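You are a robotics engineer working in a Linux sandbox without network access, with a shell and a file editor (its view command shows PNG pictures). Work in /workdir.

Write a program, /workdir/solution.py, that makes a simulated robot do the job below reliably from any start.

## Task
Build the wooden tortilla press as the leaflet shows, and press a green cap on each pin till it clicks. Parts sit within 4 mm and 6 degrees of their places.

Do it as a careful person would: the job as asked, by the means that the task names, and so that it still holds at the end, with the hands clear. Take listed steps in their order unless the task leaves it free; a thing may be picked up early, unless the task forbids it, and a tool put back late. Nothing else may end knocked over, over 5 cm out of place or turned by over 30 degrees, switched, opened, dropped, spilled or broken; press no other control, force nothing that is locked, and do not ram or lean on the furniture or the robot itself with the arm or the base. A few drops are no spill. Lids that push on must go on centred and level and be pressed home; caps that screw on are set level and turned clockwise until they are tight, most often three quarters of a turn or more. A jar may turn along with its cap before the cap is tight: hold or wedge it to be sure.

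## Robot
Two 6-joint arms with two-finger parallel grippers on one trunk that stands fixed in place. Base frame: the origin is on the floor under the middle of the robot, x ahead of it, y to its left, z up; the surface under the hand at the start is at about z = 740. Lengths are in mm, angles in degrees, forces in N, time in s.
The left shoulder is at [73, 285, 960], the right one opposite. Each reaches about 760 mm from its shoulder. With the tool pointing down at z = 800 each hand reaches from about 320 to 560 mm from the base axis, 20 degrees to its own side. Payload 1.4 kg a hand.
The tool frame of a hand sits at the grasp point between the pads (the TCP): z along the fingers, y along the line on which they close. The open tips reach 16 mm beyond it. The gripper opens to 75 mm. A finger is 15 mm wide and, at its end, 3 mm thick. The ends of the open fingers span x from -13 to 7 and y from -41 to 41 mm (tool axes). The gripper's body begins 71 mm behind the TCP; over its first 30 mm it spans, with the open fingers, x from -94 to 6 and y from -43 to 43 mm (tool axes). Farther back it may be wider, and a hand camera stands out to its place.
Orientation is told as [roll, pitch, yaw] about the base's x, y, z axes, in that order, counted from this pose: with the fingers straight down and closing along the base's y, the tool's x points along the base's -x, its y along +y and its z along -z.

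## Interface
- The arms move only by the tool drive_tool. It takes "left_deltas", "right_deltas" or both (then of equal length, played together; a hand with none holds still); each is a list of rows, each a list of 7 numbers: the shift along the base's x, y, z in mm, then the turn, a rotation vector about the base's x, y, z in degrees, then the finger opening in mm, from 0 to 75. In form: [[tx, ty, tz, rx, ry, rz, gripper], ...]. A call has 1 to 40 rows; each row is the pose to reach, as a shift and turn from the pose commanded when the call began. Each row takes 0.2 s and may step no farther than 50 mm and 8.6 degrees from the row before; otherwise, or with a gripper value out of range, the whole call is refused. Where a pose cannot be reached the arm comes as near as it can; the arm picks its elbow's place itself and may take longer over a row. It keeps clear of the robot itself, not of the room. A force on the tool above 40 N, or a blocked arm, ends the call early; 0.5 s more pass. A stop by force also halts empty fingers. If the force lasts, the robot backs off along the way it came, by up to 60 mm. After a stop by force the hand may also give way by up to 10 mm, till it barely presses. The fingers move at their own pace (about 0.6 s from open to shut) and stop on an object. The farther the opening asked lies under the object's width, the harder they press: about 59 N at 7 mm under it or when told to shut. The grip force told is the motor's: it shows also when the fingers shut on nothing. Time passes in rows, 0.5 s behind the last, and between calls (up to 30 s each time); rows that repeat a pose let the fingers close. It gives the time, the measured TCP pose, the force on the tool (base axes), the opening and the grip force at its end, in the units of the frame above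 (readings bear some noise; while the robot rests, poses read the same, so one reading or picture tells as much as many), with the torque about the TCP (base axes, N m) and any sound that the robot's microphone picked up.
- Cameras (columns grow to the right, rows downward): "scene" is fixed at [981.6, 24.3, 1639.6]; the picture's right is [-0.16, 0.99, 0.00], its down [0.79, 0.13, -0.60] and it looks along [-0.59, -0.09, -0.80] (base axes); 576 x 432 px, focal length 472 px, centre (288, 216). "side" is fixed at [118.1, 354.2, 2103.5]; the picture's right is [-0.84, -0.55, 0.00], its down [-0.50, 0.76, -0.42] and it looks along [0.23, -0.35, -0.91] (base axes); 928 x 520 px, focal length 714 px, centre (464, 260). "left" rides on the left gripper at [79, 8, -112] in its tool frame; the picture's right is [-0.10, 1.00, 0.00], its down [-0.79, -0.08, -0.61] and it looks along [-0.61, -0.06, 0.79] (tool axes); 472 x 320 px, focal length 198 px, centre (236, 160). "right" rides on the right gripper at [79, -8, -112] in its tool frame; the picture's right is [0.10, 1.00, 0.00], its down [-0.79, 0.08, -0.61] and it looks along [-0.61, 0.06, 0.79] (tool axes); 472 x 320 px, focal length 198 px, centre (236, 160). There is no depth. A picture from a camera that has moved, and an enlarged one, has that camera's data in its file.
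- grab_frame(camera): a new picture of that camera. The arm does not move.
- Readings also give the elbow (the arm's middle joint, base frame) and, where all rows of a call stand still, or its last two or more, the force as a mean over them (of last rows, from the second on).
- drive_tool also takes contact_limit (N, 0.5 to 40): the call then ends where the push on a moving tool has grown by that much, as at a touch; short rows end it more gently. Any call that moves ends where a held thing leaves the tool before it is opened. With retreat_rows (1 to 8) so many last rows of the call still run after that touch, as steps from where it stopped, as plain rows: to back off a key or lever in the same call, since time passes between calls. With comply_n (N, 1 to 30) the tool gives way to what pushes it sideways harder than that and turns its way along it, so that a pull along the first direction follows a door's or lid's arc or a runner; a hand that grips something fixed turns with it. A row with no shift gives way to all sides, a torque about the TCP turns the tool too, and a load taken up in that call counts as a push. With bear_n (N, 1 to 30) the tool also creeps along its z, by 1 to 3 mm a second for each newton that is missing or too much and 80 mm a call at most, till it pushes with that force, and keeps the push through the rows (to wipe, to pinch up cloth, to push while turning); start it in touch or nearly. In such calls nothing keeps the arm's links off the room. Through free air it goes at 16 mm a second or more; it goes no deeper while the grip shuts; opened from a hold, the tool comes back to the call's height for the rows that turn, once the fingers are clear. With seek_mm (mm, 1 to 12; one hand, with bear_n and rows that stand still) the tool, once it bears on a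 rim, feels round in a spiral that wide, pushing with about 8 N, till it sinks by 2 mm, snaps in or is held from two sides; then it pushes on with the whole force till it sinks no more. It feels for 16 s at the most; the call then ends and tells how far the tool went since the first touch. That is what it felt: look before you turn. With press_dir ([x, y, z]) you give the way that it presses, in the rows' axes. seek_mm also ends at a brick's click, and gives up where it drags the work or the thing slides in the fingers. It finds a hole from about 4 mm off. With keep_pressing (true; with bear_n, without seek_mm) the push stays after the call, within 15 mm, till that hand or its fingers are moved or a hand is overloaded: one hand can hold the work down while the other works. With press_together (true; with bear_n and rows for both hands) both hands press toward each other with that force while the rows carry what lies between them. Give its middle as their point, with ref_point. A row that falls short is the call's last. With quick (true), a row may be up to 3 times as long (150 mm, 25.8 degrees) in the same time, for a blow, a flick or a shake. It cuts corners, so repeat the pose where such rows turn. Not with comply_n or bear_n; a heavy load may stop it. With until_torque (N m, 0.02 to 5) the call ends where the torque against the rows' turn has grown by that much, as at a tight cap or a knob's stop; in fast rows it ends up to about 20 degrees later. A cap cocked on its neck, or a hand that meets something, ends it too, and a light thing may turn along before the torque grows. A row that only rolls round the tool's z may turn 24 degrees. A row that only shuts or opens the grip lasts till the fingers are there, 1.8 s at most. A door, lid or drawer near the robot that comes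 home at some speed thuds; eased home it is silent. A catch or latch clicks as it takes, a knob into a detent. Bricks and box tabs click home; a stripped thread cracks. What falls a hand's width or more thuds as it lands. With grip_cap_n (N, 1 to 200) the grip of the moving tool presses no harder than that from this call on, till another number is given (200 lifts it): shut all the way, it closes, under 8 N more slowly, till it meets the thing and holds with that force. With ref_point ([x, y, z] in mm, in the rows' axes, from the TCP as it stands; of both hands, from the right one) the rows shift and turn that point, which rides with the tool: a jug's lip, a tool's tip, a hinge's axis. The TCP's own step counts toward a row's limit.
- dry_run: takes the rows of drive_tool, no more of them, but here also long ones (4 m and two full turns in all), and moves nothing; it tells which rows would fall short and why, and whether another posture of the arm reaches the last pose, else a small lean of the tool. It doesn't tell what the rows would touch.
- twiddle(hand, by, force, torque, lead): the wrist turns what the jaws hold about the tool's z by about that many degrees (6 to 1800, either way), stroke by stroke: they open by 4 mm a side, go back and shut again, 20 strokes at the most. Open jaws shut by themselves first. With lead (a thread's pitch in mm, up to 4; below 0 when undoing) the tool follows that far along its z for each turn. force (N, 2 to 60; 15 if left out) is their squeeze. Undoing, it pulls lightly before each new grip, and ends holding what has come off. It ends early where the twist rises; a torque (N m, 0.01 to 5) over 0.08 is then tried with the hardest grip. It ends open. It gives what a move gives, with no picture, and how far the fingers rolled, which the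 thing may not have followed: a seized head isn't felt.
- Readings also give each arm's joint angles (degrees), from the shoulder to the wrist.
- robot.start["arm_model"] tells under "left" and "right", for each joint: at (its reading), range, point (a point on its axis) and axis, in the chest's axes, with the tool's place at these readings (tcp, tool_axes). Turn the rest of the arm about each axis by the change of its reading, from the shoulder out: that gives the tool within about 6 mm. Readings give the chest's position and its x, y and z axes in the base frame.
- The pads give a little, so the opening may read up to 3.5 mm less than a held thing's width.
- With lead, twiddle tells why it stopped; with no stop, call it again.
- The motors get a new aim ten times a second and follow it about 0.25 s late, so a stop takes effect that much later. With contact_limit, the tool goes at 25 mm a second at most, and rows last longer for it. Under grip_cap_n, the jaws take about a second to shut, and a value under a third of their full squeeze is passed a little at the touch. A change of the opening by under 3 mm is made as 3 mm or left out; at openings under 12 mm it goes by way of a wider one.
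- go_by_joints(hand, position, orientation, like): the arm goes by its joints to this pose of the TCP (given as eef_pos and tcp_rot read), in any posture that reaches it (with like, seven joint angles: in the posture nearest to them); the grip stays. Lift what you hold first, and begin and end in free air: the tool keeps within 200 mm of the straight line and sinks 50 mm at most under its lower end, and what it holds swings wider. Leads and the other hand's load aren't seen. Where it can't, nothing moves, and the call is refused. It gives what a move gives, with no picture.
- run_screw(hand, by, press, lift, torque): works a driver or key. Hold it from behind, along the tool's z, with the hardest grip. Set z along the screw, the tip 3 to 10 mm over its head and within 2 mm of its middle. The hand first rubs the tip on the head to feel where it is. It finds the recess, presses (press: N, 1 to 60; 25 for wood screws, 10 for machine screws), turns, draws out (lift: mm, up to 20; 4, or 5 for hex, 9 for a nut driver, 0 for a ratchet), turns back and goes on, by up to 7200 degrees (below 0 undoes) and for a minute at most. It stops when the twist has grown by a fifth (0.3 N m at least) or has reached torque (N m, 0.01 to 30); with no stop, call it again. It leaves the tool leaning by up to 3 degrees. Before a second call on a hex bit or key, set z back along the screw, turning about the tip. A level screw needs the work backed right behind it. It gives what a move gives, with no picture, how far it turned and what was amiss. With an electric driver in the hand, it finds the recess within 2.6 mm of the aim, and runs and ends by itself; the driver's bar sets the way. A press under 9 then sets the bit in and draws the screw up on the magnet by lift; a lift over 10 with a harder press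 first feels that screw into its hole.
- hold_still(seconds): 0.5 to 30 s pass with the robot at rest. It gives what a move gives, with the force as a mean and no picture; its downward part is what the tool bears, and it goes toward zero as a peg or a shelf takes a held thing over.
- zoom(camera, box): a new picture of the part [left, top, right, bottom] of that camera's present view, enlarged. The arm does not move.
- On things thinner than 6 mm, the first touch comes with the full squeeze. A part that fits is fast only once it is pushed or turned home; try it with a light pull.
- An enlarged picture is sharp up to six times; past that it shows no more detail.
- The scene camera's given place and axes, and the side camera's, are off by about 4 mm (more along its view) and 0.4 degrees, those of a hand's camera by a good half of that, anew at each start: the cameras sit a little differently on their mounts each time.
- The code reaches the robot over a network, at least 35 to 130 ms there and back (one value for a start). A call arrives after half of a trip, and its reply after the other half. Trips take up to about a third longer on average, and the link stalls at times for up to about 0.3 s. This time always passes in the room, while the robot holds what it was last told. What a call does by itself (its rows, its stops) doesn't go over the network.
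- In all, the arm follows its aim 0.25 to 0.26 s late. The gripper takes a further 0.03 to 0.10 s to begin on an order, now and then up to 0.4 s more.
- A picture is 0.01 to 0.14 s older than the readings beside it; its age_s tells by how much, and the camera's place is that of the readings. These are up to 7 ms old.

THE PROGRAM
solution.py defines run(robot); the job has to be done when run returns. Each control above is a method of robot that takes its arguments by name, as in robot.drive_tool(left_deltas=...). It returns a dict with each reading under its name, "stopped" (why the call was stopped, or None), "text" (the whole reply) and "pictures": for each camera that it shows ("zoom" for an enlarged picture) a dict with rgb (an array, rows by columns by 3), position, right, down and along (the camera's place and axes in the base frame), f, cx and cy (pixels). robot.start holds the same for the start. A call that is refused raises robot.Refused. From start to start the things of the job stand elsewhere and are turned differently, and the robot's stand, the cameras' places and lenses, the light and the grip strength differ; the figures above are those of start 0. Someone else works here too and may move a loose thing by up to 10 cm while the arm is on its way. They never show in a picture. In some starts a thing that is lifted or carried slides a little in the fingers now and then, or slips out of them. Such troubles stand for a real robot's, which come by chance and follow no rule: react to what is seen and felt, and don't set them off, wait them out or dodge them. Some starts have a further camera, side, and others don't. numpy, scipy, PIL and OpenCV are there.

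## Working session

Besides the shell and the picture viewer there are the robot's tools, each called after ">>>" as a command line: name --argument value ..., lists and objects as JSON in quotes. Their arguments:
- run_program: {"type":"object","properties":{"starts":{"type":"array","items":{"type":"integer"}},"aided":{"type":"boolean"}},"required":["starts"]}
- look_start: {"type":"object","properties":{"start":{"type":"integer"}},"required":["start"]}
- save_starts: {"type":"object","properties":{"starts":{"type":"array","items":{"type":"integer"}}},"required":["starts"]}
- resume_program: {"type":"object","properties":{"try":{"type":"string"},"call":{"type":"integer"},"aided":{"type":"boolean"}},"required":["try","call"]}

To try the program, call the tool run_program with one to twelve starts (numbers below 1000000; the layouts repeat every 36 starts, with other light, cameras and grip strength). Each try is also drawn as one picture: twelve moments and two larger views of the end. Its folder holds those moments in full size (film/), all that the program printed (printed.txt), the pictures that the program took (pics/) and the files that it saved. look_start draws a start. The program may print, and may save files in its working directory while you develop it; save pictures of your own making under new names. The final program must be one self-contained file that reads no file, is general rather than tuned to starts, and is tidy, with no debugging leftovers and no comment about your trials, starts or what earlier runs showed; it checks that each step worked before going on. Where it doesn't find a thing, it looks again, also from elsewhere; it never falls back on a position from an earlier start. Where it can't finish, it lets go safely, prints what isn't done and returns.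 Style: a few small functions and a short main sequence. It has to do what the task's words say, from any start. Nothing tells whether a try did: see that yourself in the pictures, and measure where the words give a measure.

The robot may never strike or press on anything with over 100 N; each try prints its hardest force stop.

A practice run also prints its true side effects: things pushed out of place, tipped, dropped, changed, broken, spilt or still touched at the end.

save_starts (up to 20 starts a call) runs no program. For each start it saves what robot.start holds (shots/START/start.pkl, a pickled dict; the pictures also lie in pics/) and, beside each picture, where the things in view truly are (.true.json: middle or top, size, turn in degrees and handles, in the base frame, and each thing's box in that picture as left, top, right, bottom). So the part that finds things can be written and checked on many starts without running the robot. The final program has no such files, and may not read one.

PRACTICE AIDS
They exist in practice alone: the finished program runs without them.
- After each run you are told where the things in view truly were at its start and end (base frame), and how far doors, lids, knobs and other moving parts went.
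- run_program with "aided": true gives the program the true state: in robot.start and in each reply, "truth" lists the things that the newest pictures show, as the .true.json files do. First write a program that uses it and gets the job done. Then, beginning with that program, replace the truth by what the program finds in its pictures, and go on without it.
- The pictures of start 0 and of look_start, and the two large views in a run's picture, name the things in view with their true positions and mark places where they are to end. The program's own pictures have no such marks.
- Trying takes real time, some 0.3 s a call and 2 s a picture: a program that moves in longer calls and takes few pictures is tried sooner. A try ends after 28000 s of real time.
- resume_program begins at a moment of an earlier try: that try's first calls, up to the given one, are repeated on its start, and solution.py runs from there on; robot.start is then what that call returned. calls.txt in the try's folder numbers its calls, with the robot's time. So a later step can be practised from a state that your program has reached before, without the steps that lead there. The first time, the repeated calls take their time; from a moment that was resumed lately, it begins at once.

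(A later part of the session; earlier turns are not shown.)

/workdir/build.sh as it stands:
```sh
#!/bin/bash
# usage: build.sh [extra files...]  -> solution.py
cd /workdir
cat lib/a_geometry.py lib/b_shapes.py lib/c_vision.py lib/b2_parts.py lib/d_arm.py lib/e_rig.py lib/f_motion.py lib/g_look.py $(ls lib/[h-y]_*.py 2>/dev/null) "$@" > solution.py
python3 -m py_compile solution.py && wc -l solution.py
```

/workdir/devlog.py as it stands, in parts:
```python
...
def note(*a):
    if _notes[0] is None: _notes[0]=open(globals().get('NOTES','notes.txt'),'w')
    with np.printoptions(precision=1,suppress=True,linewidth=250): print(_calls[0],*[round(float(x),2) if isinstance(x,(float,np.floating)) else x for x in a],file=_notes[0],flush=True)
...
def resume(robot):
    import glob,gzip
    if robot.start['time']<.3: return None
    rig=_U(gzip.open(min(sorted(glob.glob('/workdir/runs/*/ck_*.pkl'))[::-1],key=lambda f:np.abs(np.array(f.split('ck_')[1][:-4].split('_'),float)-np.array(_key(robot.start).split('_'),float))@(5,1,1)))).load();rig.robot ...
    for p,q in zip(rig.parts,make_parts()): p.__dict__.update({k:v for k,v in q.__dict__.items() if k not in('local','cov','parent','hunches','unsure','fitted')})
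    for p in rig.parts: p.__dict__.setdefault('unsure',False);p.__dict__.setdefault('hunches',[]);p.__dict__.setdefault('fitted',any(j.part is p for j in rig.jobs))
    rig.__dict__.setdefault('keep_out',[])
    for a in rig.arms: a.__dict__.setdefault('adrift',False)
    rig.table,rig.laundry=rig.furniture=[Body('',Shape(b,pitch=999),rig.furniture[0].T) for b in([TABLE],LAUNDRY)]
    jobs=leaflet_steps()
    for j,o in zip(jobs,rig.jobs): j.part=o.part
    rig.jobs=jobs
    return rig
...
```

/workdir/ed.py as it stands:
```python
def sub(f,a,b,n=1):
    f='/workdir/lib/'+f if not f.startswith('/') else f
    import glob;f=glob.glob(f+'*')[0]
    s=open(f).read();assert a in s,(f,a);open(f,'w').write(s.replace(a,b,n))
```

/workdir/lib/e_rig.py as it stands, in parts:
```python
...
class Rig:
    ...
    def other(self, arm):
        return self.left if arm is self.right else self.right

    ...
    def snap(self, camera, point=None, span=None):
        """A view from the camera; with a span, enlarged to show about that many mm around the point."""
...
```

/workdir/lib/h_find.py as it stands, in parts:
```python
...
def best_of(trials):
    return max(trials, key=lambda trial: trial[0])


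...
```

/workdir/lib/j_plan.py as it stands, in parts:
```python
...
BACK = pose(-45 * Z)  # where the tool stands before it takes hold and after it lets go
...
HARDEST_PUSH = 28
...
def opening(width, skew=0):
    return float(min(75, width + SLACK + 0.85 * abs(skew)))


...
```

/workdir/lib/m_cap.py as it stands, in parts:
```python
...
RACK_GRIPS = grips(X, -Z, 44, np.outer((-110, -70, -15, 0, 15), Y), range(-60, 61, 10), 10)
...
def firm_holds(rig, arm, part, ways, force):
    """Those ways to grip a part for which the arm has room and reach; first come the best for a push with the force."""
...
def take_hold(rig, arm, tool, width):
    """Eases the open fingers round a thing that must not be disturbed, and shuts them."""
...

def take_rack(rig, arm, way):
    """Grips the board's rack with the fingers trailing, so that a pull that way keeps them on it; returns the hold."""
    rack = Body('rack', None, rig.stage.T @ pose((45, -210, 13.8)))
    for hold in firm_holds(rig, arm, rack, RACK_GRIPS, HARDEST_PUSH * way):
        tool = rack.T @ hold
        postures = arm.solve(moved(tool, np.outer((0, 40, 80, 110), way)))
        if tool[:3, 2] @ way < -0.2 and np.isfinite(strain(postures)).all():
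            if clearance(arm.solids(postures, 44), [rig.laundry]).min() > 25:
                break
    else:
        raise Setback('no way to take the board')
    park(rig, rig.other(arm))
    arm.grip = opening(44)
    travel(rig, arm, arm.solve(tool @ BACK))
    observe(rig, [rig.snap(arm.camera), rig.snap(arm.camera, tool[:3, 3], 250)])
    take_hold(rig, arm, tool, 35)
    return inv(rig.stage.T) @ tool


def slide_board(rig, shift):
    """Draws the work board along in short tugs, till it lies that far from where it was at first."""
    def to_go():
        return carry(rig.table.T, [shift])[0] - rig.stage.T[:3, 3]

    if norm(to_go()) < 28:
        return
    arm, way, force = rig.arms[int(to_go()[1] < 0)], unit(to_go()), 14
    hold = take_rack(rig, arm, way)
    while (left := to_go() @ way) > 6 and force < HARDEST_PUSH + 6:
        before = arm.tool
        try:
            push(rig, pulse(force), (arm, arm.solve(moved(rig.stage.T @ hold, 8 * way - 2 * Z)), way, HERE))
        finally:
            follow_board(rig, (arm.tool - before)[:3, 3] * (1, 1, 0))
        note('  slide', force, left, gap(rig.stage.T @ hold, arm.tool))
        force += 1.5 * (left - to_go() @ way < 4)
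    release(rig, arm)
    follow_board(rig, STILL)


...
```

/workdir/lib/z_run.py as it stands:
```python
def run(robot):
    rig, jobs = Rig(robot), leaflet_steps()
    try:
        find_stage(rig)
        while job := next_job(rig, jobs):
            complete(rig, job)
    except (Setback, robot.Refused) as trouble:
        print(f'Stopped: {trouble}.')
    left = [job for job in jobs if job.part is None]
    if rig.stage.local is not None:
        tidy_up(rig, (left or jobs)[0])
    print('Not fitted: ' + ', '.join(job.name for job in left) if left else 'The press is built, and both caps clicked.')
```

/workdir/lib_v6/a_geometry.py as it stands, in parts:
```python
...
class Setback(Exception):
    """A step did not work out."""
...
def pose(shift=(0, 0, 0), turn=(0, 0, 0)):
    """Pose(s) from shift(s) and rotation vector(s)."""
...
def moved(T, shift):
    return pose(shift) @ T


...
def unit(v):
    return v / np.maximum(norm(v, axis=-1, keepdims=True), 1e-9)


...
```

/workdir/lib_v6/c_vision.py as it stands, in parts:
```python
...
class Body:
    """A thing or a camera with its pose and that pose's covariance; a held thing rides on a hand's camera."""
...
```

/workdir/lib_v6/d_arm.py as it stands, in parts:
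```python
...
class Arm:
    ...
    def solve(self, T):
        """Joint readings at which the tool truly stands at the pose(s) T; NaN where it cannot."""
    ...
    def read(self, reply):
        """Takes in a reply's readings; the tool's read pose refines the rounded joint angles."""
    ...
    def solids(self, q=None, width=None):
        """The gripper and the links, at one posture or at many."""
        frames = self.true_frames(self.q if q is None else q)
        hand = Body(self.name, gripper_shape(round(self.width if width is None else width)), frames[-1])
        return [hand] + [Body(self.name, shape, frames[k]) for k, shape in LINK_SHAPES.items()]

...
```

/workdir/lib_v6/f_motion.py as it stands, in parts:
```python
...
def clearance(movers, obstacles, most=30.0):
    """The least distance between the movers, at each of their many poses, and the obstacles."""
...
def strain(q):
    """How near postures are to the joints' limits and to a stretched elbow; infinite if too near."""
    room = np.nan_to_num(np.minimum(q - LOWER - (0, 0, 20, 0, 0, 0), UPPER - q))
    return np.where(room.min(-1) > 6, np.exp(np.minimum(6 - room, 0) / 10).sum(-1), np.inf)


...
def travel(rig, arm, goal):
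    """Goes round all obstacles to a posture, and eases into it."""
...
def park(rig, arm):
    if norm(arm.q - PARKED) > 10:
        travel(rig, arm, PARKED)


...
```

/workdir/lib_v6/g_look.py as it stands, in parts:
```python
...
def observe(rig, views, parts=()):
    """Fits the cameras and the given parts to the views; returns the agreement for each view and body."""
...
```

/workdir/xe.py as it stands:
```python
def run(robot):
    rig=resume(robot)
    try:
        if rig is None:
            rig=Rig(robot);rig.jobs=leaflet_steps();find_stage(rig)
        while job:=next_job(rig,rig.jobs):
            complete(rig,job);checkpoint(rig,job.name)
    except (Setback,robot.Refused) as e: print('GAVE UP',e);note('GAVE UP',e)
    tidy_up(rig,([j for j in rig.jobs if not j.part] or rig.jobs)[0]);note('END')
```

```bash
cd /workdir && python3 - <<'E'
from ed import sub
s=open('lib/m_cap.py').read()
a=s.index("def take_rack(");b=s.index("def slide_board")
s=s[:a]+'''def take_rack(rig, way):
    """Grips the board's rack with the fingers trailing, so that a pull that way keeps them on it; returns arm and hold."""
    rack, offers = Body('rack', None, rig.stage.T @ pose((45, -210, 13.8))), []
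    for arm in rig.arms:
        for hold in firm_holds(rig, arm, rack, RACK_GRIPS, HARDEST_PUSH * way):
            postures = arm.solve(moved(tool := rack.T @ hold, np.outer((0, 40, 80, 100), way)))
            if np.isfinite(strain(postures)).all() and clearance(arm.solids(postures, 44), [rig.laundry]).min() > 25:
                offers.append((hold[1, 3] / 600 - tool[:3, 2] @ way, arm, tool))
    if not offers:
        raise Setback('no way to take the board')
    _, arm, tool = best_of(offers)
    note('rack', arm.name, inv(rack.T) @ tool[:, 3], tool[:3, 2])
    park(rig, rig.other(arm))
    arm.grip = opening(44)
    travel(rig, arm, arm.solve(tool @ BACK))
    observe(rig, [rig.snap(arm.camera), rig.snap(arm.camera, tool[:3, 3], 250)])
    take_hold(rig, arm, tool, 35)
    return arm, inv(rig.stage.T) @ tool


'''+s[b:]
open('lib/m_cap.py','w').write(s)
sub('m_c', """    arm, way, force = rig.arms[int(to_go()[1] < 0)], unit(to_go()), 14
    hold = take_rack(rig, arm, way)
""", """    way, force = unit(to_go()), 14
    arm, hold = take_rack(rig, way)
""")
sub('/workdir/devlog.py', "    for j,o in zip(jobs,rig.jobs): j.part=o.part\n", "    for j in jobs: j.part=next(o.part for o in rig.jobs if o.place==j.place)\n")
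E
./build.sh xe.py devlog.py
```

```text
1966 solution.py
```

>>> resume_program --try "036_start54" --call 431 --aided true

```text
start 54: the program ran to its end; ended at 919 s after 272 calls; force stops 0; side effects: none; picture: runs/045_start54/film.png
truly, at the start (base frame, mm): short post middle [618.0, -101.0, 747.0], turned 87.0 degrees; short post middle [310.0, 298.0, 789.0], turned 95.0 degrees; tall post middle [237.0, 136.0, 802.0], turned 178.0 degrees; tall post middle [292.0, 200.0, 802.0], turned -69.0 degrees; press lid middle [427.0, 590.0, 775.0], turned -90.0 degrees; press lever middle [261.0, 372.0, 764.0], turned 94.0 degrees; hinge pin middle [385.0, 95.0, 762.0], turned -90.0 degrees; hinge pin middle [385.0, 25.0, 762.0], turned -90.0 degrees; pin cap middle [287.0, 95.0, 762.0], turned -90.0 degrees; pin cap middle [287.0, 25.0, 762.0], turned -90.0 degrees; tortilla press work board middle [377.0, 305.0, 753.0], turned -90.0 degrees; press bed middle [442.0, 305.0, 766.0], turned -90.0 degrees; folded teal t-shirt middle [363.0, -268.0, 771.0], turned -89.0 degrees; folded white t-shirt middle [361.0, -265.0, 750.0], turned -91.0 degrees
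truly, at the end (base frame, mm): short post middle [411.0, 415.0, 793.0], turned 95.0 degrees; short post middle [455.0, 418.0, 794.0], turned 94.0 degrees; tall post middle [427.0, 191.0, 806.0], turned -86.0 degrees; tall post middle [471.0, 195.0, 806.0], turned -86.0 degrees; press lid middle [440.0, 328.0, 803.0], turned -86.0 degrees; press lever middle [442.0, 316.0, 838.0], turned -86.0 degrees; hinge pin middle [447.0, 192.0, 838.0], turned -86.0 degrees; hinge pin middle [431.0, 416.0, 812.0], turned -85.0 degrees; pin cap middle [473.0, 420.0, 813.0], turned -85.0 degrees; pin cap middle [489.0, 195.0, 838.0], turned -85.0 degrees; folded teal t-shirt middle [363.0, -268.0, 771.0], turned -89.0 degrees; tortilla press work board middle [376.0, 300.0, 753.0], turned -86.0 degrees; press bed middle [441.0, 305.0, 766.0], turned -86.0 degrees; folded white t-shirt middle [361.0, -265.0, 750.0], turned -91.0 degrees; yellow t-shirt middle [610.0, -251.0, 768.0], its own corners (two of the hem, then the upper outer ends) [[547.0, -233.0, 742.0], [576.0, -320.0, 742.0], [606.0, -347.0, 741.0], [566.0, -169.0, 741.0]], the middle of its top edge [710.0, -272.0, 742.0], 20% lying open
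```

```bash
cd /workdir && cut -c1-150 runs/045_start54/notes.txt | sed -E 's/ +/ /g; s/np.float64//' | grep -v "plan\|confirm\|no way"| head -130
```

```text
431 JOB cap (40.2, -112, 86.3) 0
437 arrive [-0.5 0.7 -0.5 -0. -0.1 -0. ]
438 width 19.6
443 brace left [ 0.9 0.2 -0.5] [-0. 0.9 0.3] [ 36.8 11.8 152.7 -37.4 132.2 3.8]
453 width 20.3 [-2.4 -0.5 -0. 0.1 -0.4 -0.8]
470 lined up [16.4 -0.1 0.8 1.7 0.2 0.2] [ 0. 0. -0.]
471 step [11.1 -0.2 0.6 1.6 1.5 -0.4]
472 step [ 5.1 -0.7 -0.2 0. -0.4 0.1]
473 step [ 1.7 -0.2 0.6 0.3 -0.9 0.7]
473 sideways [-1.7 0.7 0.1]
474 push 4.0 [-0.4 -1.5 -0.3 -0. -0.5 0.1] False
475 push 6.0 [-1.6 -1.2 -0.7 -0. -0.3 -0. ] False
476 push 8.0 [-2.5 -0.7 -1.1 0. -0.1 0. ] False
477 push 10.0 [-2.7 -0.7 -1.1 0. -0.1 0.1] False
478 push 12.0 [-2.7 -0.5 -1. -0.2 -0. -0.1] False
479 push 14.0 [-2.7 -0.4 -1. -0.1 -0. -0.1] False
480 push 16.0 [-2.8 -0.4 -1. -0.1 -0. -0. ] False
481 TEXT ['heard: snap']
481 push 18.0 [-3.4 -0.2 -0.9 0.1 0.1 0.2] True
482 push 6 [-1.5 -0.9 -0.5 0.1 -0.3 0.4] True
492 miss cap [ 0.5 -0.3 -0.6 -0. -0. 0.8]
493 CHECKPOINT cap 620.4
493 JOB cap (40.2, 112, 61.3) 0
493 rack right [0. 7.6 6.8 1. ] [ 0. 0.6 -0.8]
500 width 35.7 [-0.4 -0.3 -0.9 -0.1 0. 0.2]
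503 board [ 0.1 0.1 -0. 0. -0. -0. ] [-2.2 -3.8 -0. ] 0.87
503 slide 14 82.8 [ 4.3 1.9 -1.5 0.2 -0.6 0.2]
506 board [ 0.1 0. -0. -0. -0. -0. ] [ 0.2 -0.4 -0. ] 0.87
506 slide 15.5 82.97 [ 4.7 1.7 -1.5 0.3 -0.8 0.2]
509 board [ 0. -0. -0. 0. -0. -0.] [-0.3 -0.1 0. ] 0.87
509 slide 17.0 82.88 [ 4.6 1.9 -1.7 0.3 -0.9 0.1]
512 board [-0. -0.1 -0. -0. -0. -0. ] [ 0.1 -0.1 0. ] 0.88
512 slide 18.5 82.8 [ 4.6 1.7 -1.8 0.4 -1.1 0. ]
515 board [-2.8 -3.6 -0. 0. -0. -0.3] [-3.6 -3.2 0. ] 0.88
515 slide 20.0 82.71 [ 3.9 1.5 -1.8 -0.6 0.1 0.6]
518 board [-7.1 -9. -0. 0. -0. -0.8] [-6.1 -5.6 -0. ] 0.87
518 slide 20.0 78.24 [ 4.3 1.6 -1.3 -1. 0.4 0.7]
521 board [-10.5 -13. -0. 0. -0. -1.1] [-4.9 -4.7 -0. ] 0.86
521 slide 20.0 71.33 [ 4.6 1.7 -1.6 -0.7 0.1 0.6]
524 board [-10.7 -13.1 -0. 0. -0. -1.1] [-0.6 -0.5 -0. ] 0.87
524 slide 20.0 66.06 [ 5.1 2.1 -1.7 0. -0.8 0.3]
527 board [-10.8 -13.1 -0. 0. -0. -1.1] [-0. -0. 0.] 0.87
527 slide 21.5 65.93 [ 4.9 2.1 -1.8 0. -0.8 0.3]
530 board [-10.8 -13.2 -0. 0. -0. -1.1] [-0.4 -0.2 -0. ] 0.87
530 slide 23.0 65.82 [ 5.1 2.4 -1.8 0.3 -1.1 0.1]
533 board [-17.6 -22.7 -0. 0. -0. -1.8] [-9.1 -8.8 -0. ] 0.82
533 slide 24.5 65.75 [ 4.5 2.1 -0.8 -1.8 1.7 1.4]
536 board [-24.5 -31.7 -0. 0. -0. -2.5] [ -8.9 -10.1 -0. ] 0.82
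536 slide 24.5 54.05 [ 5.1 1.5 -1.1 -1.7 1.7 1.3]
539 board [-30. -37.9 -0. 0. -0. -3.1] [-7.6 -6.8 -0. ] 0.78
539 slide 24.5 42.71 [ 5.6 1.6 -1.1 -0.9 0.8 0.7]
542 board [-38. -48.6 -0. 0. -0. -3.8] [-10.7 -10.5 0. ] 0.73
542 slide 24.5 34.47 [ 5.2 1.6 -0.8 -1.6 2. 1.2]
545 board [-46. -58.9 -0. 0. -0. -4.4] [-10.5 -11.1 -0. ] 0.72
545 slide 24.5 21.11 [ 5.9 1.4 -0.8 -1.7 2.2 1.3]
548 board [-51.7 -66.3 -0. 0. -0. -4.9] [-7.8 -7.6 -0. ] 0.72
548 slide 24.5 8.04 [ 6. 1.6 -0.8 -1.2 1.5 1. ]
553 board [-51.7 -66.2 -0. 0. -0. -4.9] [0. 0. 0.] 0.74
559 arrive [ 0.9 0.6 -0.5 0. 0.2 -0. ]
560 width 19.6
582 arrive [-1.2 0.5 -1.1 -0.1 -0.1 0.1]
583 width 19.6
588 brace right [ 0.2 0.8 -0.6] [-0. -0.6 -0.8] [ 66. 73.2 44.3 12.4 80.2 -102. ]
596 width 20.3 [ 1. -0.3 -1.3 0.1 -0. 0. ]
606 lined up [14.1 -0.1 -0.4 0.1 0.2 0.1] [ 0. 0. -0.]
607 step [ 8.4 0.5 0.3 -0.2 1.2 -0.1]
608 step [ 1.9 0.5 -0.4 0.2 -0. -0.2]
608 sideways [-1.9 -0. 0.6]
609 push 4.0 [-0.3 0.2 -1.1 0. 0.5 0.1] False
610 push 6.0 [-1. 0.4 -1.2 -0.1 0.4 0.2] False
611 push 8.0 [-1.5 1. -1.4 -0.1 0.4 0.3] False
612 push 10.0 [-1.7 0.9 -1.4 -0. 0.3 0.2] False
613 push 12.0 [-1.7 1. -1.3 -0. 0.3 0.2] False
614 push 14.0 [-1.7 1. -1.3 -0. 0.3 0.2] False
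615 TEXT ['heard: snap']
615 push 16.0 [-2.5 0.6 -1. -0.1 0.4 0.3] True
616 push 6 [-0. 0.7 -0.8 -0.1 -0.1 -0.1] True
625 miss cap [ 1.1 0.1 -0.9 0. 2.1 -0. ]
626 CHECKPOINT cap 803.3
629 rack left [ 0. -103.4 7.4 1. ] [-0. -0.5 -0.9]
639 width 35.9 [ 1.2 -0.1 0.4 0.6 -0.6 0.1]
642 board [-51.4 -66.5 -0. 0. -0. -4.9] [ 2.8 3.5 -0. ] 0.75
642 slide 14 84.0 [ 5. 2. -0.7 0.2 -0. -0.1]
645 board [-51.4 -66.5 -0. 0. -0. -4.9] [ 0.1 0.1 -0. ] 0.75
645 slide 15.5 84.01 [ 5.1 2.1 -0.8 0.2 -0. -0.1]
648 board [-51.3 -66.4 -0. 0. -0. -4.9] [ 0.1 0.1 -0. ] 0.74
648 slide 17.0 84.01 [ 5.2 2.1 -0.6 0.2 -0. -0.1]
651 board [-51.2 -66.3 -0. -0. -0. -4.9] [0.1 0.1 0. ] 0.74
651 slide 18.5 83.93 [ 5.1 2.1 -0.8 0.2 -0.1 -0.1]
654 board [-34.8 -38.3 -0. -0. -0. -2.1] [28. 24.9 0. ] 0.69
654 slide 20.0 83.73 [ 1.1 -1.5 1.1 -2. 1.8 0.6]
657 board [-17.7 -4.2 -0. -0. -0. 1.2] [35. 36.1 0. ] 0.75
657 slide 20.0 51.56 [ 1.1 -2. 1. -3.2 2.9 1. ]
660 board [ 2.3 31.8 -0. -0. -0. 4.3] [42.5 40.8 0. ] 0.43
660 slide 20.0 14.25 [ 1.7 3.5 -0.9 -5.3 2.9 1. ]
665 board [ 3.1 33. -0. -0. -0. 5.3] [0. 0. 0.] 0.86
666 rack left [ 0. 18. 6. 1.] [ 0. -0. -1.]
676 width 35.9 [-0.5 -0.2 0.6 -0.3 0.2 -0.6]
679 board [ 3. 32.8 -0. -0. -0. 5.3] [-1. -5.9 -0. ] 0.86
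679 slide 14 33.1 [-6.1 -1.3 1.3 -0. -0.1 0.1]
682 board [ 2.9 32.8 -0. -0. -0. 5.3] [ 0. -0.2 0. ] 0.86
682 slide 15.5 32.91 [-6.4 -1.3 1.2 -0.1 -0.1 0.1]
685 board [ 2.9 32.6 -0. -0. -0. 5.3] [-0.1 -0. -0. ] 0.86
685 slide 17.0 32.91 [-6.2 -1.3 1.3 -0. -0.1 0.1]
688 board [ 2.8 32.4 -0. -0. -0. 5.3] [ 0.1 -0.2 0. ] 0.86
688 slide 18.5 32.73 [-6.2 -1.1 1.1 -0.1 -0. 0.2]
691 board [ 2.8 32.1 -0. -0. -0. 5.3] [-0.3 -0.5 0. ] 0.86
691 slide 20.0 32.55 [-6.4 -1.4 1. -0.1 -0. 0.2]
694 board [ 2.7 31.2 -0. -0. -0. 5.2] [-0.3 -0.8 -0. ] 0.86
694 slide 21.5 32.23 [-6.2 -1.4 1.2 -0. -0.1 0.2]
697 board [-1.4 -0.6 -0. -0. -0. 4. ] [ -7.5 -29.2 -0. ] 0.83
697 slide 23.0 31.31 [-2.4 -0.2 1.7 0.1 -2.6 0.2]
702 board [-1.4 -0.6 -0. -0. -0. 4. ] [0. 0. 0.] 0.87
703 END
```

View /workdir/runs/045_start54/film.png

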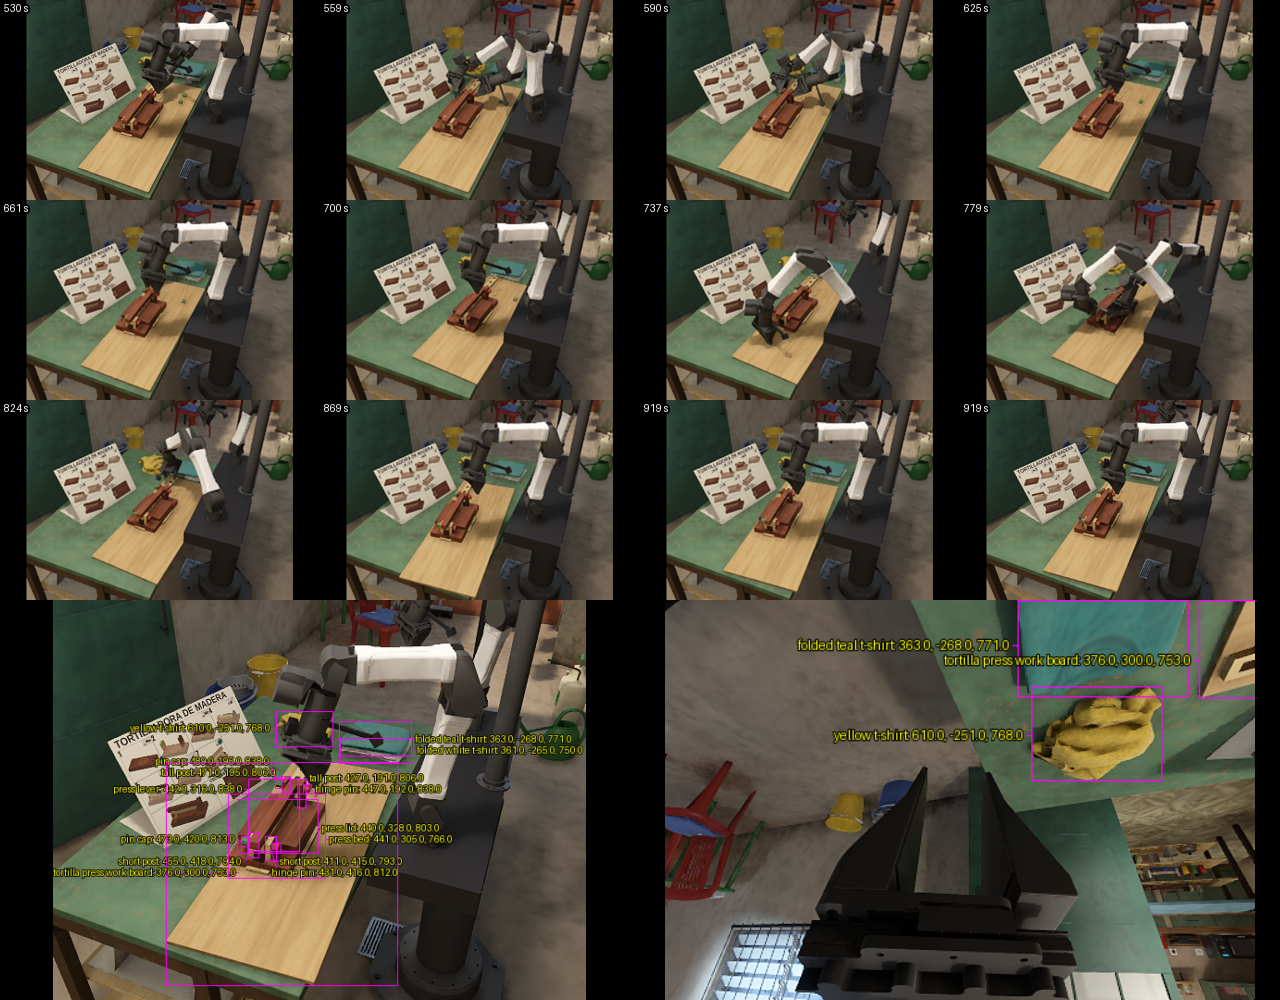

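```bash
cd /workdir && python3 - <<'E'
from ed import sub
sub('m_c', "    way, force = unit(to_go()), 14\n", "    way, force, step = unit(to_go()), 15, 0\n")
sub('m_c', "    while (left := to_go() @ way) > 6 and force", "    while (left := to_go() @ way) > max(6, step / 2) and force")
sub('m_c', "        force += 1.5 * (left - to_go() @ way < 4)\n", "        step = left - to_go() @ way\n        force += 1.5 * (step < 4)\n")
E
./build.sh xe.py devlog.py && cp -r lib lib_v7 && cat > xn.py <<'E'
_run0=run
def run(robot):
    # practice only: even starts go without the side camera
    if 'side' in robot.start['pictures'] and BLIND(robot): robot.start['pictures'].pop('side');print('NO SIDE')
    _run0(robot)
def BLIND(robot): return True
E
sed -n '/^def slide_board/,/^def brace/p' lib/m_cap.py; python3 - <<'E'
import glob,pickle
# which tried starts had a side camera
n=0;no=[]
for d in sorted(glob.glob('runs/*')+glob.glob('shots/*')):
    f=glob.glob(d+'/pics/000_*.png') or glob.glob(d+'/pics/*.png')
    if f:
        n+=1
        if not any('side' in x for x in f): no.append(d)
print(n,no)
E
```

```text
1967 solution.py
def slide_board(rig, shift):
    """Draws the work board along in short tugs, till it lies that far from where it was at first."""
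    def to_go():
        return carry(rig.table.T, [shift])[0] - rig.stage.T[:3, 3]

    if norm(to_go()) < 28:
        return
    way, force, step = unit(to_go()), 15, 0
    arm, hold = take_rack(rig, way)
    while (left := to_go() @ way) > max(6, step / 2) and force < HARDEST_PUSH + 6:
        before = arm.tool
        try:
            push(rig, pulse(force), (arm, arm.solve(moved(rig.stage.T @ hold, 8 * way - 2 * Z)), way, HERE))
        finally:
            follow_board(rig, (arm.tool - before)[:3, 3] * (1, 1, 0))
        note('  slide', force, left, gap(rig.stage.T @ hold, arm.tool))
        step = left - to_go() @ way
        force += 1.5 * (step < 4)
    release(rig, arm)
    follow_board(rig, STILL)


def make_room(rig, job):
    """Notes where the hand can be that backs a cap's pin, after sliding the board nearer if such places are few."""
    arm, pin = rig.arms[job.place[1] > 0], job.hosts[0].part
    if arm is rig.right and len(list(pin_holds(rig, arm, pin))) < 12:
        slide_board(rig, NEARER)
    if not (holds := list(pin_holds(rig, arm, pin))):
        raise Setback('no way to back the pin')
    job.helpers = arm.solids(arm.solve(pin.T @ holds), opening(20))


def brace(rig, job, pin, arms):
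122 ['runs/019_start40', 'runs/021_start40', 'runs/025_start36', 'runs/027_start47', 'runs/028_start47', 'runs/030_start80', 'runs/037_start54', 'runs/038_start54', 'runs/040_start54', 'runs/042_start54', 'runs/043_start54', 'runs/044_start54', 'runs/045_start54']
```

>>> save_starts --starts '[3600,7201,10802,36003,72004,108005,360006,720007,900008,999009,144010,180011,216012,252013,288014,324015,396016,432017,468018,504019]'

```text
shots/3600: start.pkl, pics/000_scene.true.json, pics/000_right.true.json, pics/000_left.true.json, pics/000_side.true.json
shots/7201: start.pkl, pics/000_scene.true.json, pics/000_right.true.json, pics/000_left.true.json, pics/000_side.true.json
shots/10802: start.pkl, pics/000_scene.true.json, pics/000_right.true.json, pics/000_left.true.json, pics/000_side.true.json
shots/36003: start.pkl, pics/000_scene.true.json, pics/000_right.true.json, pics/000_left.true.json, pics/000_side.true.json
shots/72004: start.pkl, pics/000_scene.true.json, pics/000_right.true.json, pics/000_left.true.json, pics/000_side.true.json
shots/108005: start.pkl, pics/000_scene.true.json, pics/000_right.true.json, pics/000_left.true.json, pics/000_side.true.json
shots/360006: start.pkl, pics/000_scene.true.json, pics/000_right.true.json, pics/000_left.true.json, pics/000_side.true.json
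shots/720007: start.pkl, pics/000_scene.true.json, pics/000_right.true.json, pics/000_left.true.json, pics/000_side.true.json
shots/900008: start.pkl, pics/000_scene.true.json, pics/000_right.true.json, pics/000_left.true.json, pics/000_side.true.json
shots/999009: start.pkl, pics/000_scene.true.json, pics/000_right.true.json, pics/000_left.true.json, pics/000_side.true.json
shots/144010: start.pkl, pics/000_scene.true.json, pics/000_right.true.json, pics/000_left.true.json, pics/000_side.true.json
shots/180011: start.pkl, pics/000_scene.true.json, pics/000_right.true.json, pics/000_left.true.json, pics/000_side.true.json
shots/216012: start.pkl, pics/000_scene.true.json, pics/000_right.true.json, pics/000_left.true.json, pics/000_side.true.json
shots/252013: start.pkl, pics/000_scene.true.json, pics/000_right.true.json, pics/000_left.true.json, pics/000_side.true.json
shots/288014: start.pkl, pics/000_scene.true.json, pics/000_right.true.json, pics/000_left.true.json, pics/000_side.true.json
shots/324015: start.pkl, pics/000_scene.true.json, pics/000_right.true.json, pics/000_left.true.json, pics/000_side.true.json
shots/396016: start.pkl, pics/000_scene.true.json, pics/000_right.true.json, pics/000_left.true.json, pics/000_side.true.json
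shots/432017: start.pkl, pics/000_scene.true.json, pics/000_right.true.json, pics/000_left.true.json, pics/000_side.true.json
shots/468018: start.pkl, pics/000_scene.true.json, pics/000_right.true.json, pics/000_left.true.json, pics/000_side.true.json
shots/504019: start.pkl, pics/000_scene.true.json, pics/000_right.true.json, pics/000_left.true.json, pics/000_side.true.json
```

```bash
cd /workdir && cat > xn.py <<'E'
_run0=run
def run(robot):
    robot.start['pictures'].pop('side',None)
    _run0(robot)
E
./build.sh xe.py xn.py devlog.py
```

```text
1971 solution.py
```

>>> run_program --starts '[90,91,97,79,112,122]' --aided true

```text
start 90: the program ran to its end; ended at 896 s after 591 calls; force stops 0; side effects: none; picture: runs/047_start90/film.png
truly, at the start (base frame, mm): short post middle [618.0, -101.0, 747.0], turned 87.0 degrees; short post middle [310.0, 298.0, 789.0], turned 95.0 degrees; tall post middle [237.0, 136.0, 802.0], turned 178.0 degrees; tall post middle [292.0, 200.0, 802.0], turned -69.0 degrees; press lid middle [427.0, 590.0, 775.0], turned -90.0 degrees; press lever middle [261.0, 372.0, 764.0], turned 94.0 degrees; hinge pin middle [385.0, 95.0, 762.0], turned -90.0 degrees; hinge pin middle [385.0, 25.0, 762.0], turned -90.0 degrees; pin cap middle [287.0, 95.0, 762.0], turned -90.0 degrees; pin cap middle [287.0, 25.0, 762.0], turned -90.0 degrees; press bed middle [442.0, 305.0, 766.0], turned -90.0 degrees; tortilla press work board middle [377.0, 305.0, 753.0], turned -90.0 degrees; folded teal t-shirt middle [363.0, -268.0, 771.0], turned -89.0 degrees; folded white t-shirt middle [361.0, -265.0, 750.0], turned -91.0 degrees
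truly, at the end (base frame, mm): short post middle [401.0, 418.0, 793.0], turned 91.0 degrees; short post middle [445.0, 419.0, 794.0], turned 91.0 degrees; tall post middle [407.0, 194.0, 806.0], turned -89.0 degrees; tall post middle [451.0, 195.0, 806.0], turned -89.0 degrees; press lid middle [426.0, 330.0, 803.0], turned -89.0 degrees; press lever middle [427.0, 318.0, 838.0], turned -89.0 degrees; hinge pin middle [421.0, 419.0, 812.0], turned -87.0 degrees; hinge pin middle [428.0, 194.0, 838.0], turned -89.0 degrees; pin cap middle [470.0, 195.0, 838.0], turned -88.0 degrees; pin cap middle [462.0, 421.0, 812.0], turned -87.0 degrees; folded teal t-shirt middle [363.0, -268.0, 771.0], turned -89.0 degrees; press bed middle [426.0, 307.0, 766.0], turned -89.0 degrees; tortilla press work board middle [361.0, 305.0, 753.0], turned -89.0 degrees; folded white t-shirt middle [361.0, -265.0, 750.0], turned -91.0 degrees; yellow t-shirt middle [610.0, -251.0, 768.0], its own corners (two of the hem, then the upper outer ends) [[547.0, -233.0, 742.0], [576.0, -320.0, 742.0], [606.0, -347.0, 741.0], [566.0, -169.0, 741.0]], the middle of its top edge [710.0, -272.0, 742.0], 20% lying open

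start 91: the program ran to its end; ended at 824 s after 618 calls; force stops 0; side effects: none; picture: runs/047_start91/film.png
truly, at the start (base frame, mm): short post middle [333.0, -302.0, 789.0], turned 178.0 degrees; short post middle [442.0, -342.0, 789.0], turned 78.0 degrees; tall post middle [675.0, -360.0, 747.0], turned -109.0 degrees; tall post middle [496.0, -274.0, 802.0], turned -169.0 degrees; press lid middle [442.0, 338.0, 775.0], turned 74.0 degrees; press lever middle [359.0, 7.0, 764.0], turned -95.0 degrees; hinge pin middle [435.0, -155.0, 762.0], turned -90.0 degrees; hinge pin middle [435.0, -225.0, 762.0], turned -90.0 degrees; pin cap middle [336.0, -155.0, 762.0], turned -90.0 degrees; pin cap middle [336.0, -225.0, 762.0], turned -90.0 degrees; tortilla press work board middle [427.0, 55.0, 753.0], turned -90.0 degrees; press bed middle [492.0, 55.0, 766.0], turned -90.0 degrees; folded teal t-shirt middle [413.0, -518.0, 771.0], turned -89.0 degrees; folded white t-shirt middle [411.0, -515.0, 750.0], turned -91.0 degrees; leaflet middle [733.0, -69.0, 873.0], turned -92.0 degrees
truly, at the end (base frame, mm): short post middle [514.0, 167.0, 793.0], turned -90.0 degrees; short post middle [471.0, 166.0, 793.0], turned 90.0 degrees; tall post middle [471.0, -58.0, 806.0], turned -90.0 degrees; tall post middle [515.0, -57.0, 806.0], turned -90.0 degrees; press lid middle [493.0, 78.0, 803.0], turned -90.0 degrees; press lever middle [493.0, 65.0, 838.0], turned -90.0 degrees; hinge pin middle [491.0, 167.0, 812.0], turned -89.0 degrees; hinge pin middle [491.0, -58.0, 838.0], turned -90.0 degrees; pin cap middle [533.0, -58.0, 838.0], turned -90.0 degrees; pin cap middle [533.0, 168.0, 812.0], turned -89.0 degrees;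 folded teal t-shirt middle [413.0, -518.0, 771.0], turned -89.0 degrees; folded white t-shirt middle [411.0, -515.0, 750.0], turned -91.0 degrees

start 97: the program ran to its end; ended at 849 s after 692 calls; force stops 0; side effects: none; picture: runs/047_start97/film.png
truly, at the start (base frame, mm): short post middle [456.0, -190.0, 789.0], turned -104.0 degrees; short post middle [535.0, -103.0, 789.0], turned 2.0 degrees; tall post middle [524.0, -145.0, 802.0], turned 136.0 degrees; tall post middle [341.0, -252.0, 802.0], turned 96.0 degrees; press lid middle [383.0, 389.0, 775.0], turned -74.0 degrees; press lever middle [269.0, 81.0, 764.0], turned 104.0 degrees; hinge pin middle [385.0, -105.0, 762.0], turned -90.0 degrees; hinge pin middle [385.0, -175.0, 762.0], turned -90.0 degrees; pin cap middle [286.0, -105.0, 762.0], turned -90.0 degrees; pin cap middle [286.0, -175.0, 762.0], turned -90.0 degrees; folded teal t-shirt middle [363.0, -468.0, 771.0], turned -89.0 degrees; tortilla press work board middle [377.0, 105.0, 753.0], turned -90.0 degrees; press bed middle [442.0, 105.0, 766.0], turned -90.0 degrees; folded white t-shirt middle [361.0, -465.0, 750.0], turned -91.0 degrees; yellow t-shirt middle [610.0, -451.0, 768.0], its own corners (two of the hem, then the upper outer ends) [[547.0, -433.0, 742.0], [575.0, -520.0, 742.0], [606.0, -547.0, 741.0], [566.0, -369.0, 741.0]], the middle of its top edge [709.0, -472.0, 742.0], 20% lying open; leaflet middle [714.0, 72.0, 873.0], turned -105.0 degrees
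truly, at the end (base frame, mm): short post middle [464.0, 217.0, 793.0], turned -90.0 degrees; short post middle [420.0, 216.0, 793.0], turned 91.0 degrees; tall post middle [421.0, -8.0, 806.0], turned 90.0 degrees; tall post middle [465.0, -7.0, 806.0], turned 90.0 degrees; press lid middle [443.0, 128.0, 803.0], turned -90.0 degrees; press lever middle [443.0, 116.0, 838.0], turned -90.0 degrees; hinge pin middle [440.0, 216.0, 812.0], turned -88.0 degrees; hinge pin middle [441.0, -7.0, 838.0], turned -89.0 degrees; pin cap middle [483.0, -7.0, 838.0], turned -89.0 degrees; pin cap middle [482.0, 218.0, 812.0], turned -88.0 degrees; folded teal t-shirt middle [363.0, -468.0, 771.0], turned -89.0 degrees; folded white t-shirt middle [361.0, -465.0, 750.0], turned -91.0 degrees; yellow t-shirt middle [610.0, -451.0, 768.0], its own corners (two of the hem, then the upper outer ends) [[547.0, -433.0, 742.0], [575.0, -520.0, 742.0], [606.0, -547.0, 741.0], [566.0, -369.0, 741.0]], the middle of its top edge [709.0, -472.0, 742.0], 20% lying open; press bed middle [442.0, 105.0, 766.0], turned -90.0 degrees; tortilla press work board middle [377.0, 105.0, 753.0], turned -90.0 degrees

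start 79: the program ran to its end; ended at 2101 s after 859 calls; force stops 0; side effects: tp post1 on the floor; picture: runs/047_start79/film.png
truly, at the start (base frame, mm): short post middle [659.0, -221.0, 747.0], turned 3.0 degrees; short post middle [323.0, -267.0, 789.0], turned -121.0 degrees; tall post middle [629.0, -285.0, 802.0], turned -88.0 degrees; tall post middle [468.0, -283.0, 802.0], turned 46.0 degrees; press lid middle [529.0, 288.0, 775.0], turned -179.0 degrees; press lever middle [378.0, 210.0, 764.0], turned -92.0 degrees; hinge pin middle [485.0, -155.0, 762.0], turned -90.0 degrees; hinge pin middle [485.0, -225.0, 762.0], turned -90.0 degrees; pin cap middle [386.0, -155.0, 762.0], turned -90.0 degrees; pin cap middle [386.0, -225.0, 762.0], turned -90.0 degrees; folded teal t-shirt middle [463.0, -518.0, 771.0], turned -89.0 degrees; folded white t-shirt middle [461.0, -515.0, 750.0], turned -91.0 degrees; tortilla press work board middle [477.0, 55.0, 753.0], turned -90.0 degrees; press bed middle [542.0, 55.0, 766.0], turned -90.0 degrees
truly, at the end (base frame, mm): short post middle [659.0, -221.0, 747.0], turned 3.0 degrees; short post middle [178.0, -1097.0, 7.0], turned 137.0 degrees; tall post middle [629.0, -285.0, 802.0], turned -88.0 degrees; tall post middle [564.0, -57.0, 806.0], turned 91.0 degrees; press lid middle [529.0, 288.0, 775.0], turned -179.0 degrees; press lever middle [378.0, 210.0, 764.0], turned -92.0 degrees; hinge pin middle [485.0, -155.0, 762.0], turned -90.0 degrees; hinge pin middle [485.0, -225.0, 762.0], turned -90.0 degrees; pin cap middle [386.0, -155.0, 762.0], turned -90.0 degrees; pin cap middle [386.0, -225.0, 762.0], turned -90.0 degrees; folded teal t-shirt middle [463.0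, -518.0, 771.0], turned -89.0 degrees; folded white t-shirt middle [461.0, -515.0, 750.0], turned -91.0 degrees
short post: the fingers missed the short post
short post: the short post is not to be found
short post: the short post is not to be found
short post: the pin is not to be found
short post: the lid is not to be found
short post: the short post is not to be found
short post: the short post is not to be found
short post: the short post is not where it should be
short post: the short post is not to be found
short post: the lid is not to be found
GAVE UP the short post could not be fitted

start 112: the program ran to its end; ended at 819 s after 657 calls; force stops 0; side effects: none; picture: runs/047_start112/film.png
truly, at the start (base frame, mm): short post middle [453.0, -222.0, 789.0], turned -161.0 degrees; short post middle [266.0, 117.0, 789.0], turned 48.0 degrees; tall post middle [606.0, 5.0, 790.0], turned 2.0 degrees; tall post middle [413.0, -237.0, 802.0], turned -94.0 degrees; press lid middle [477.0, 440.0, 775.0], turned -90.0 degrees; press lever middle [337.0, 226.0, 764.0], turned -90.0 degrees; hinge pin middle [435.0, -55.0, 762.0], turned -90.0 degrees; hinge pin middle [435.0, -125.0, 762.0], turned -90.0 degrees; pin cap middle [336.0, -55.0, 762.0], turned -90.0 degrees; pin cap middle [336.0, -125.0, 762.0], turned -90.0 degrees; tortilla press work board middle [427.0, 155.0, 753.0], turned -90.0 degrees; folded teal t-shirt middle [413.0, -418.0, 771.0], turned -89.0 degrees; press bed middle [492.0, 155.0, 766.0], turned -90.0 degrees; folded white t-shirt middle [411.0, -415.0, 750.0], turned -91.0 degrees; leaflet middle [773.0, 264.0, 873.0], turned -97.0 degrees; yellow t-shirt middle [660.0, -401.0, 768.0], its own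 corners (two of the hem, then the upper outer ends) [[597.0, -383.0, 742.0], [625.0, -470.0, 742.0], [656.0, -497.0, 741.0], [616.0, -319.0, 741.0]], the middle of its top edge [760.0, -422.0, 742.0], 20% lying open
truly, at the end (base frame, mm): short post middle [471.0, 267.0, 793.0], turned -90.0 degrees; short post middle [514.0, 267.0, 793.0], turned 90.0 degrees; tall post middle [471.0, 43.0, 806.0], turned 90.0 degrees; tall post middle [515.0, 43.0, 806.0], turned -90.0 degrees; press lid middle [492.0, 179.0, 803.0], turned -90.0 degrees; press lever middle [494.0, 166.0, 838.0], turned -90.0 degrees; hinge pin middle [491.0, 267.0, 812.0], turned -89.0 degrees; hinge pin middle [491.0, 42.0, 838.0], turned -90.0 degrees; pin cap middle [533.0, 268.0, 812.0], turned -89.0 degrees; pin cap middle [533.0, 42.0, 838.0], turned -89.0 degrees; folded teal t-shirt middle [413.0, -418.0, 771.0], turned -89.0 degrees; folded white t-shirt middle [411.0, -415.0, 750.0], turned -91.0 degrees; tortilla press work board middle [427.0, 155.0, 753.0], turned -90.0 degrees; press bed middle [492.0, 155.0, 766.0], turned -90.0 degrees
lid: the lid does not go in

start 122: the program ran to its end; ended at 867 s after 628 calls; force stops 0; side effects: none; picture: runs/047_start122/film.png
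truly, at the start (base frame, mm): short post middle [631.0, -394.0, 747.0], turned -70.0 degrees; short post middle [377.0, -216.0, 789.0], turned -34.0 degrees; tall post middle [272.0, -253.0, 802.0], turned 51.0 degrees; tall post middle [585.0, -347.0, 802.0], turned 175.0 degrees; press lid middle [520.0, 202.0, 775.0], turned -9.0 degrees; press lever middle [337.0, 26.0, 764.0], turned -90.0 degrees; hinge pin middle [435.0, -255.0, 762.0], turned -90.0 degrees; hinge pin middle [435.0, -325.0, 762.0], turned -90.0 degrees; pin cap middle [336.0, -255.0, 762.0], turned -90.0 degrees; pin cap middle [336.0, -325.0, 762.0], turned -90.0 degrees; tortilla press work board middle [427.0, -45.0, 753.0], turned -90.0 degrees; press bed middle [492.0, -45.0, 766.0], turned -90.0 degrees; folded teal t-shirt middle [413.0, -618.0, 771.0], turned -89.0 degrees; folded white t-shirt middle [411.0, -615.0, 750.0], turned -91.0 degrees
truly, at the end (base frame, mm): short post middle [470.0, 67.0, 793.0], turned -90.0 degrees; short post middle [513.0, 67.0, 793.0], turned -90.0 degrees; tall post middle [515.0, -157.0, 806.0], turned 90.0 degrees; tall post middle [471.0, -158.0, 806.0], turned -90.0 degrees; press lid middle [493.0, -21.0, 803.0], turned -90.0 degrees; press lever middle [493.0, -35.0, 838.0], turned -90.0 degrees; hinge pin middle [490.0, 68.0, 812.0], turned -90.0 degrees; hinge pin middle [491.0, -158.0, 838.0], turned -90.0 degrees; pin cap middle [533.0, -158.0, 838.0], turned -90.0 degrees; pin cap middle [532.0, 68.0, 812.0], turned -90.0 degrees; folded teal t-shirt middle [413.0, -618.0, 771.0], turned -89.0 degrees; folded white t-shirt middle [411.0, -615.0, 750.0], turned -91.0 degrees
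```

```bash
cd /workdir && ls runs | tail -12 && ls runs/047_start79 | head && wc -l lib/*.py && cat build.sh final.sh nn.sh
```

```text
040_start54
041_start54
042_start54
043_start54
044_start54
045_start54
047_start112
047_start122
047_start79
047_start90
047_start91
047_start97
calls.txt
ck_223.1_295.2_529.4.pkl
film
film.png
log.pkl
notes.txt
pics
printed.txt
solution.py
   82 lib/a_geometry.py
   86 lib/b2_parts.py
  118 lib/b_shapes.py
  189 lib/c_vision.py
  167 lib/d_arm.py
  101 lib/e_rig.py
  141 lib/f_motion.py
   81 lib/g_look.py
  200 lib/h_find.py
   65 lib/i_survey.py
  180 lib/j_plan.py
   85 lib/k_jobs.py
  151 lib/l_handle.py
  147 lib/m_cap.py
  112 lib/n_main.py
   12 lib/z_run.py
 1917 total
#!/bin/bash
# usage: build.sh [extra files...]  -> solution.py
cd /workdir
cat lib/a_geometry.py lib/b_shapes.py lib/c_vision.py lib/b2_parts.py lib/d_arm.py lib/e_rig.py lib/f_motion.py lib/g_look.py $(ls lib/[h-y]_*.py 2>/dev/null) "$@" > solution.py
python3 -m py_compile solution.py && wc -l solution.py
#!/bin/bash
# the final program: the library without its notes
cd /workdir && ./build.sh lib/z_run.py >/dev/null && grep -v "note(" solution.py > /tmp/s.py && cp /tmp/s.py solution.py && python3 -m py_compile solution.py && wc -l solution.py && (python3 -m pyflakes solution.py 2>/dev/null; awk 'length>130' solution.py | wc -l)
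#!/bin/bash
# usage: nn.sh run from to  -> notes between call numbers
awk -v a=$2 -v b=$3 '$1+0>=a && $1+0<=b' runs/$1/notes.txt | sed -E 's/ +/ /g' | cut -c1-${4:-170}
```

```bash
cd /workdir && grep -n -i -E "CHECKPOINT|setback|missed|not to be" runs/047_start79/notes.txt | cut -c1-200 | head -40
```

```text
59:161 CHECKPOINT tall post 223.1
67:169 SETBACK the fingers missed the short post
89:199 SETBACK the short post is not to be found
118:249 SETBACK the short post is not to be found
152:313 SETBACK the pin is not to be found
177:429 SETBACK the lid is not to be found
204:545 SETBACK the short post is not to be found
237:661 SETBACK the short post is not to be found
259:714 SETBACK the short post is not where it should be
277:741 SETBACK the short post is not to be found
299:857 SETBACK the lid is not to be found
```

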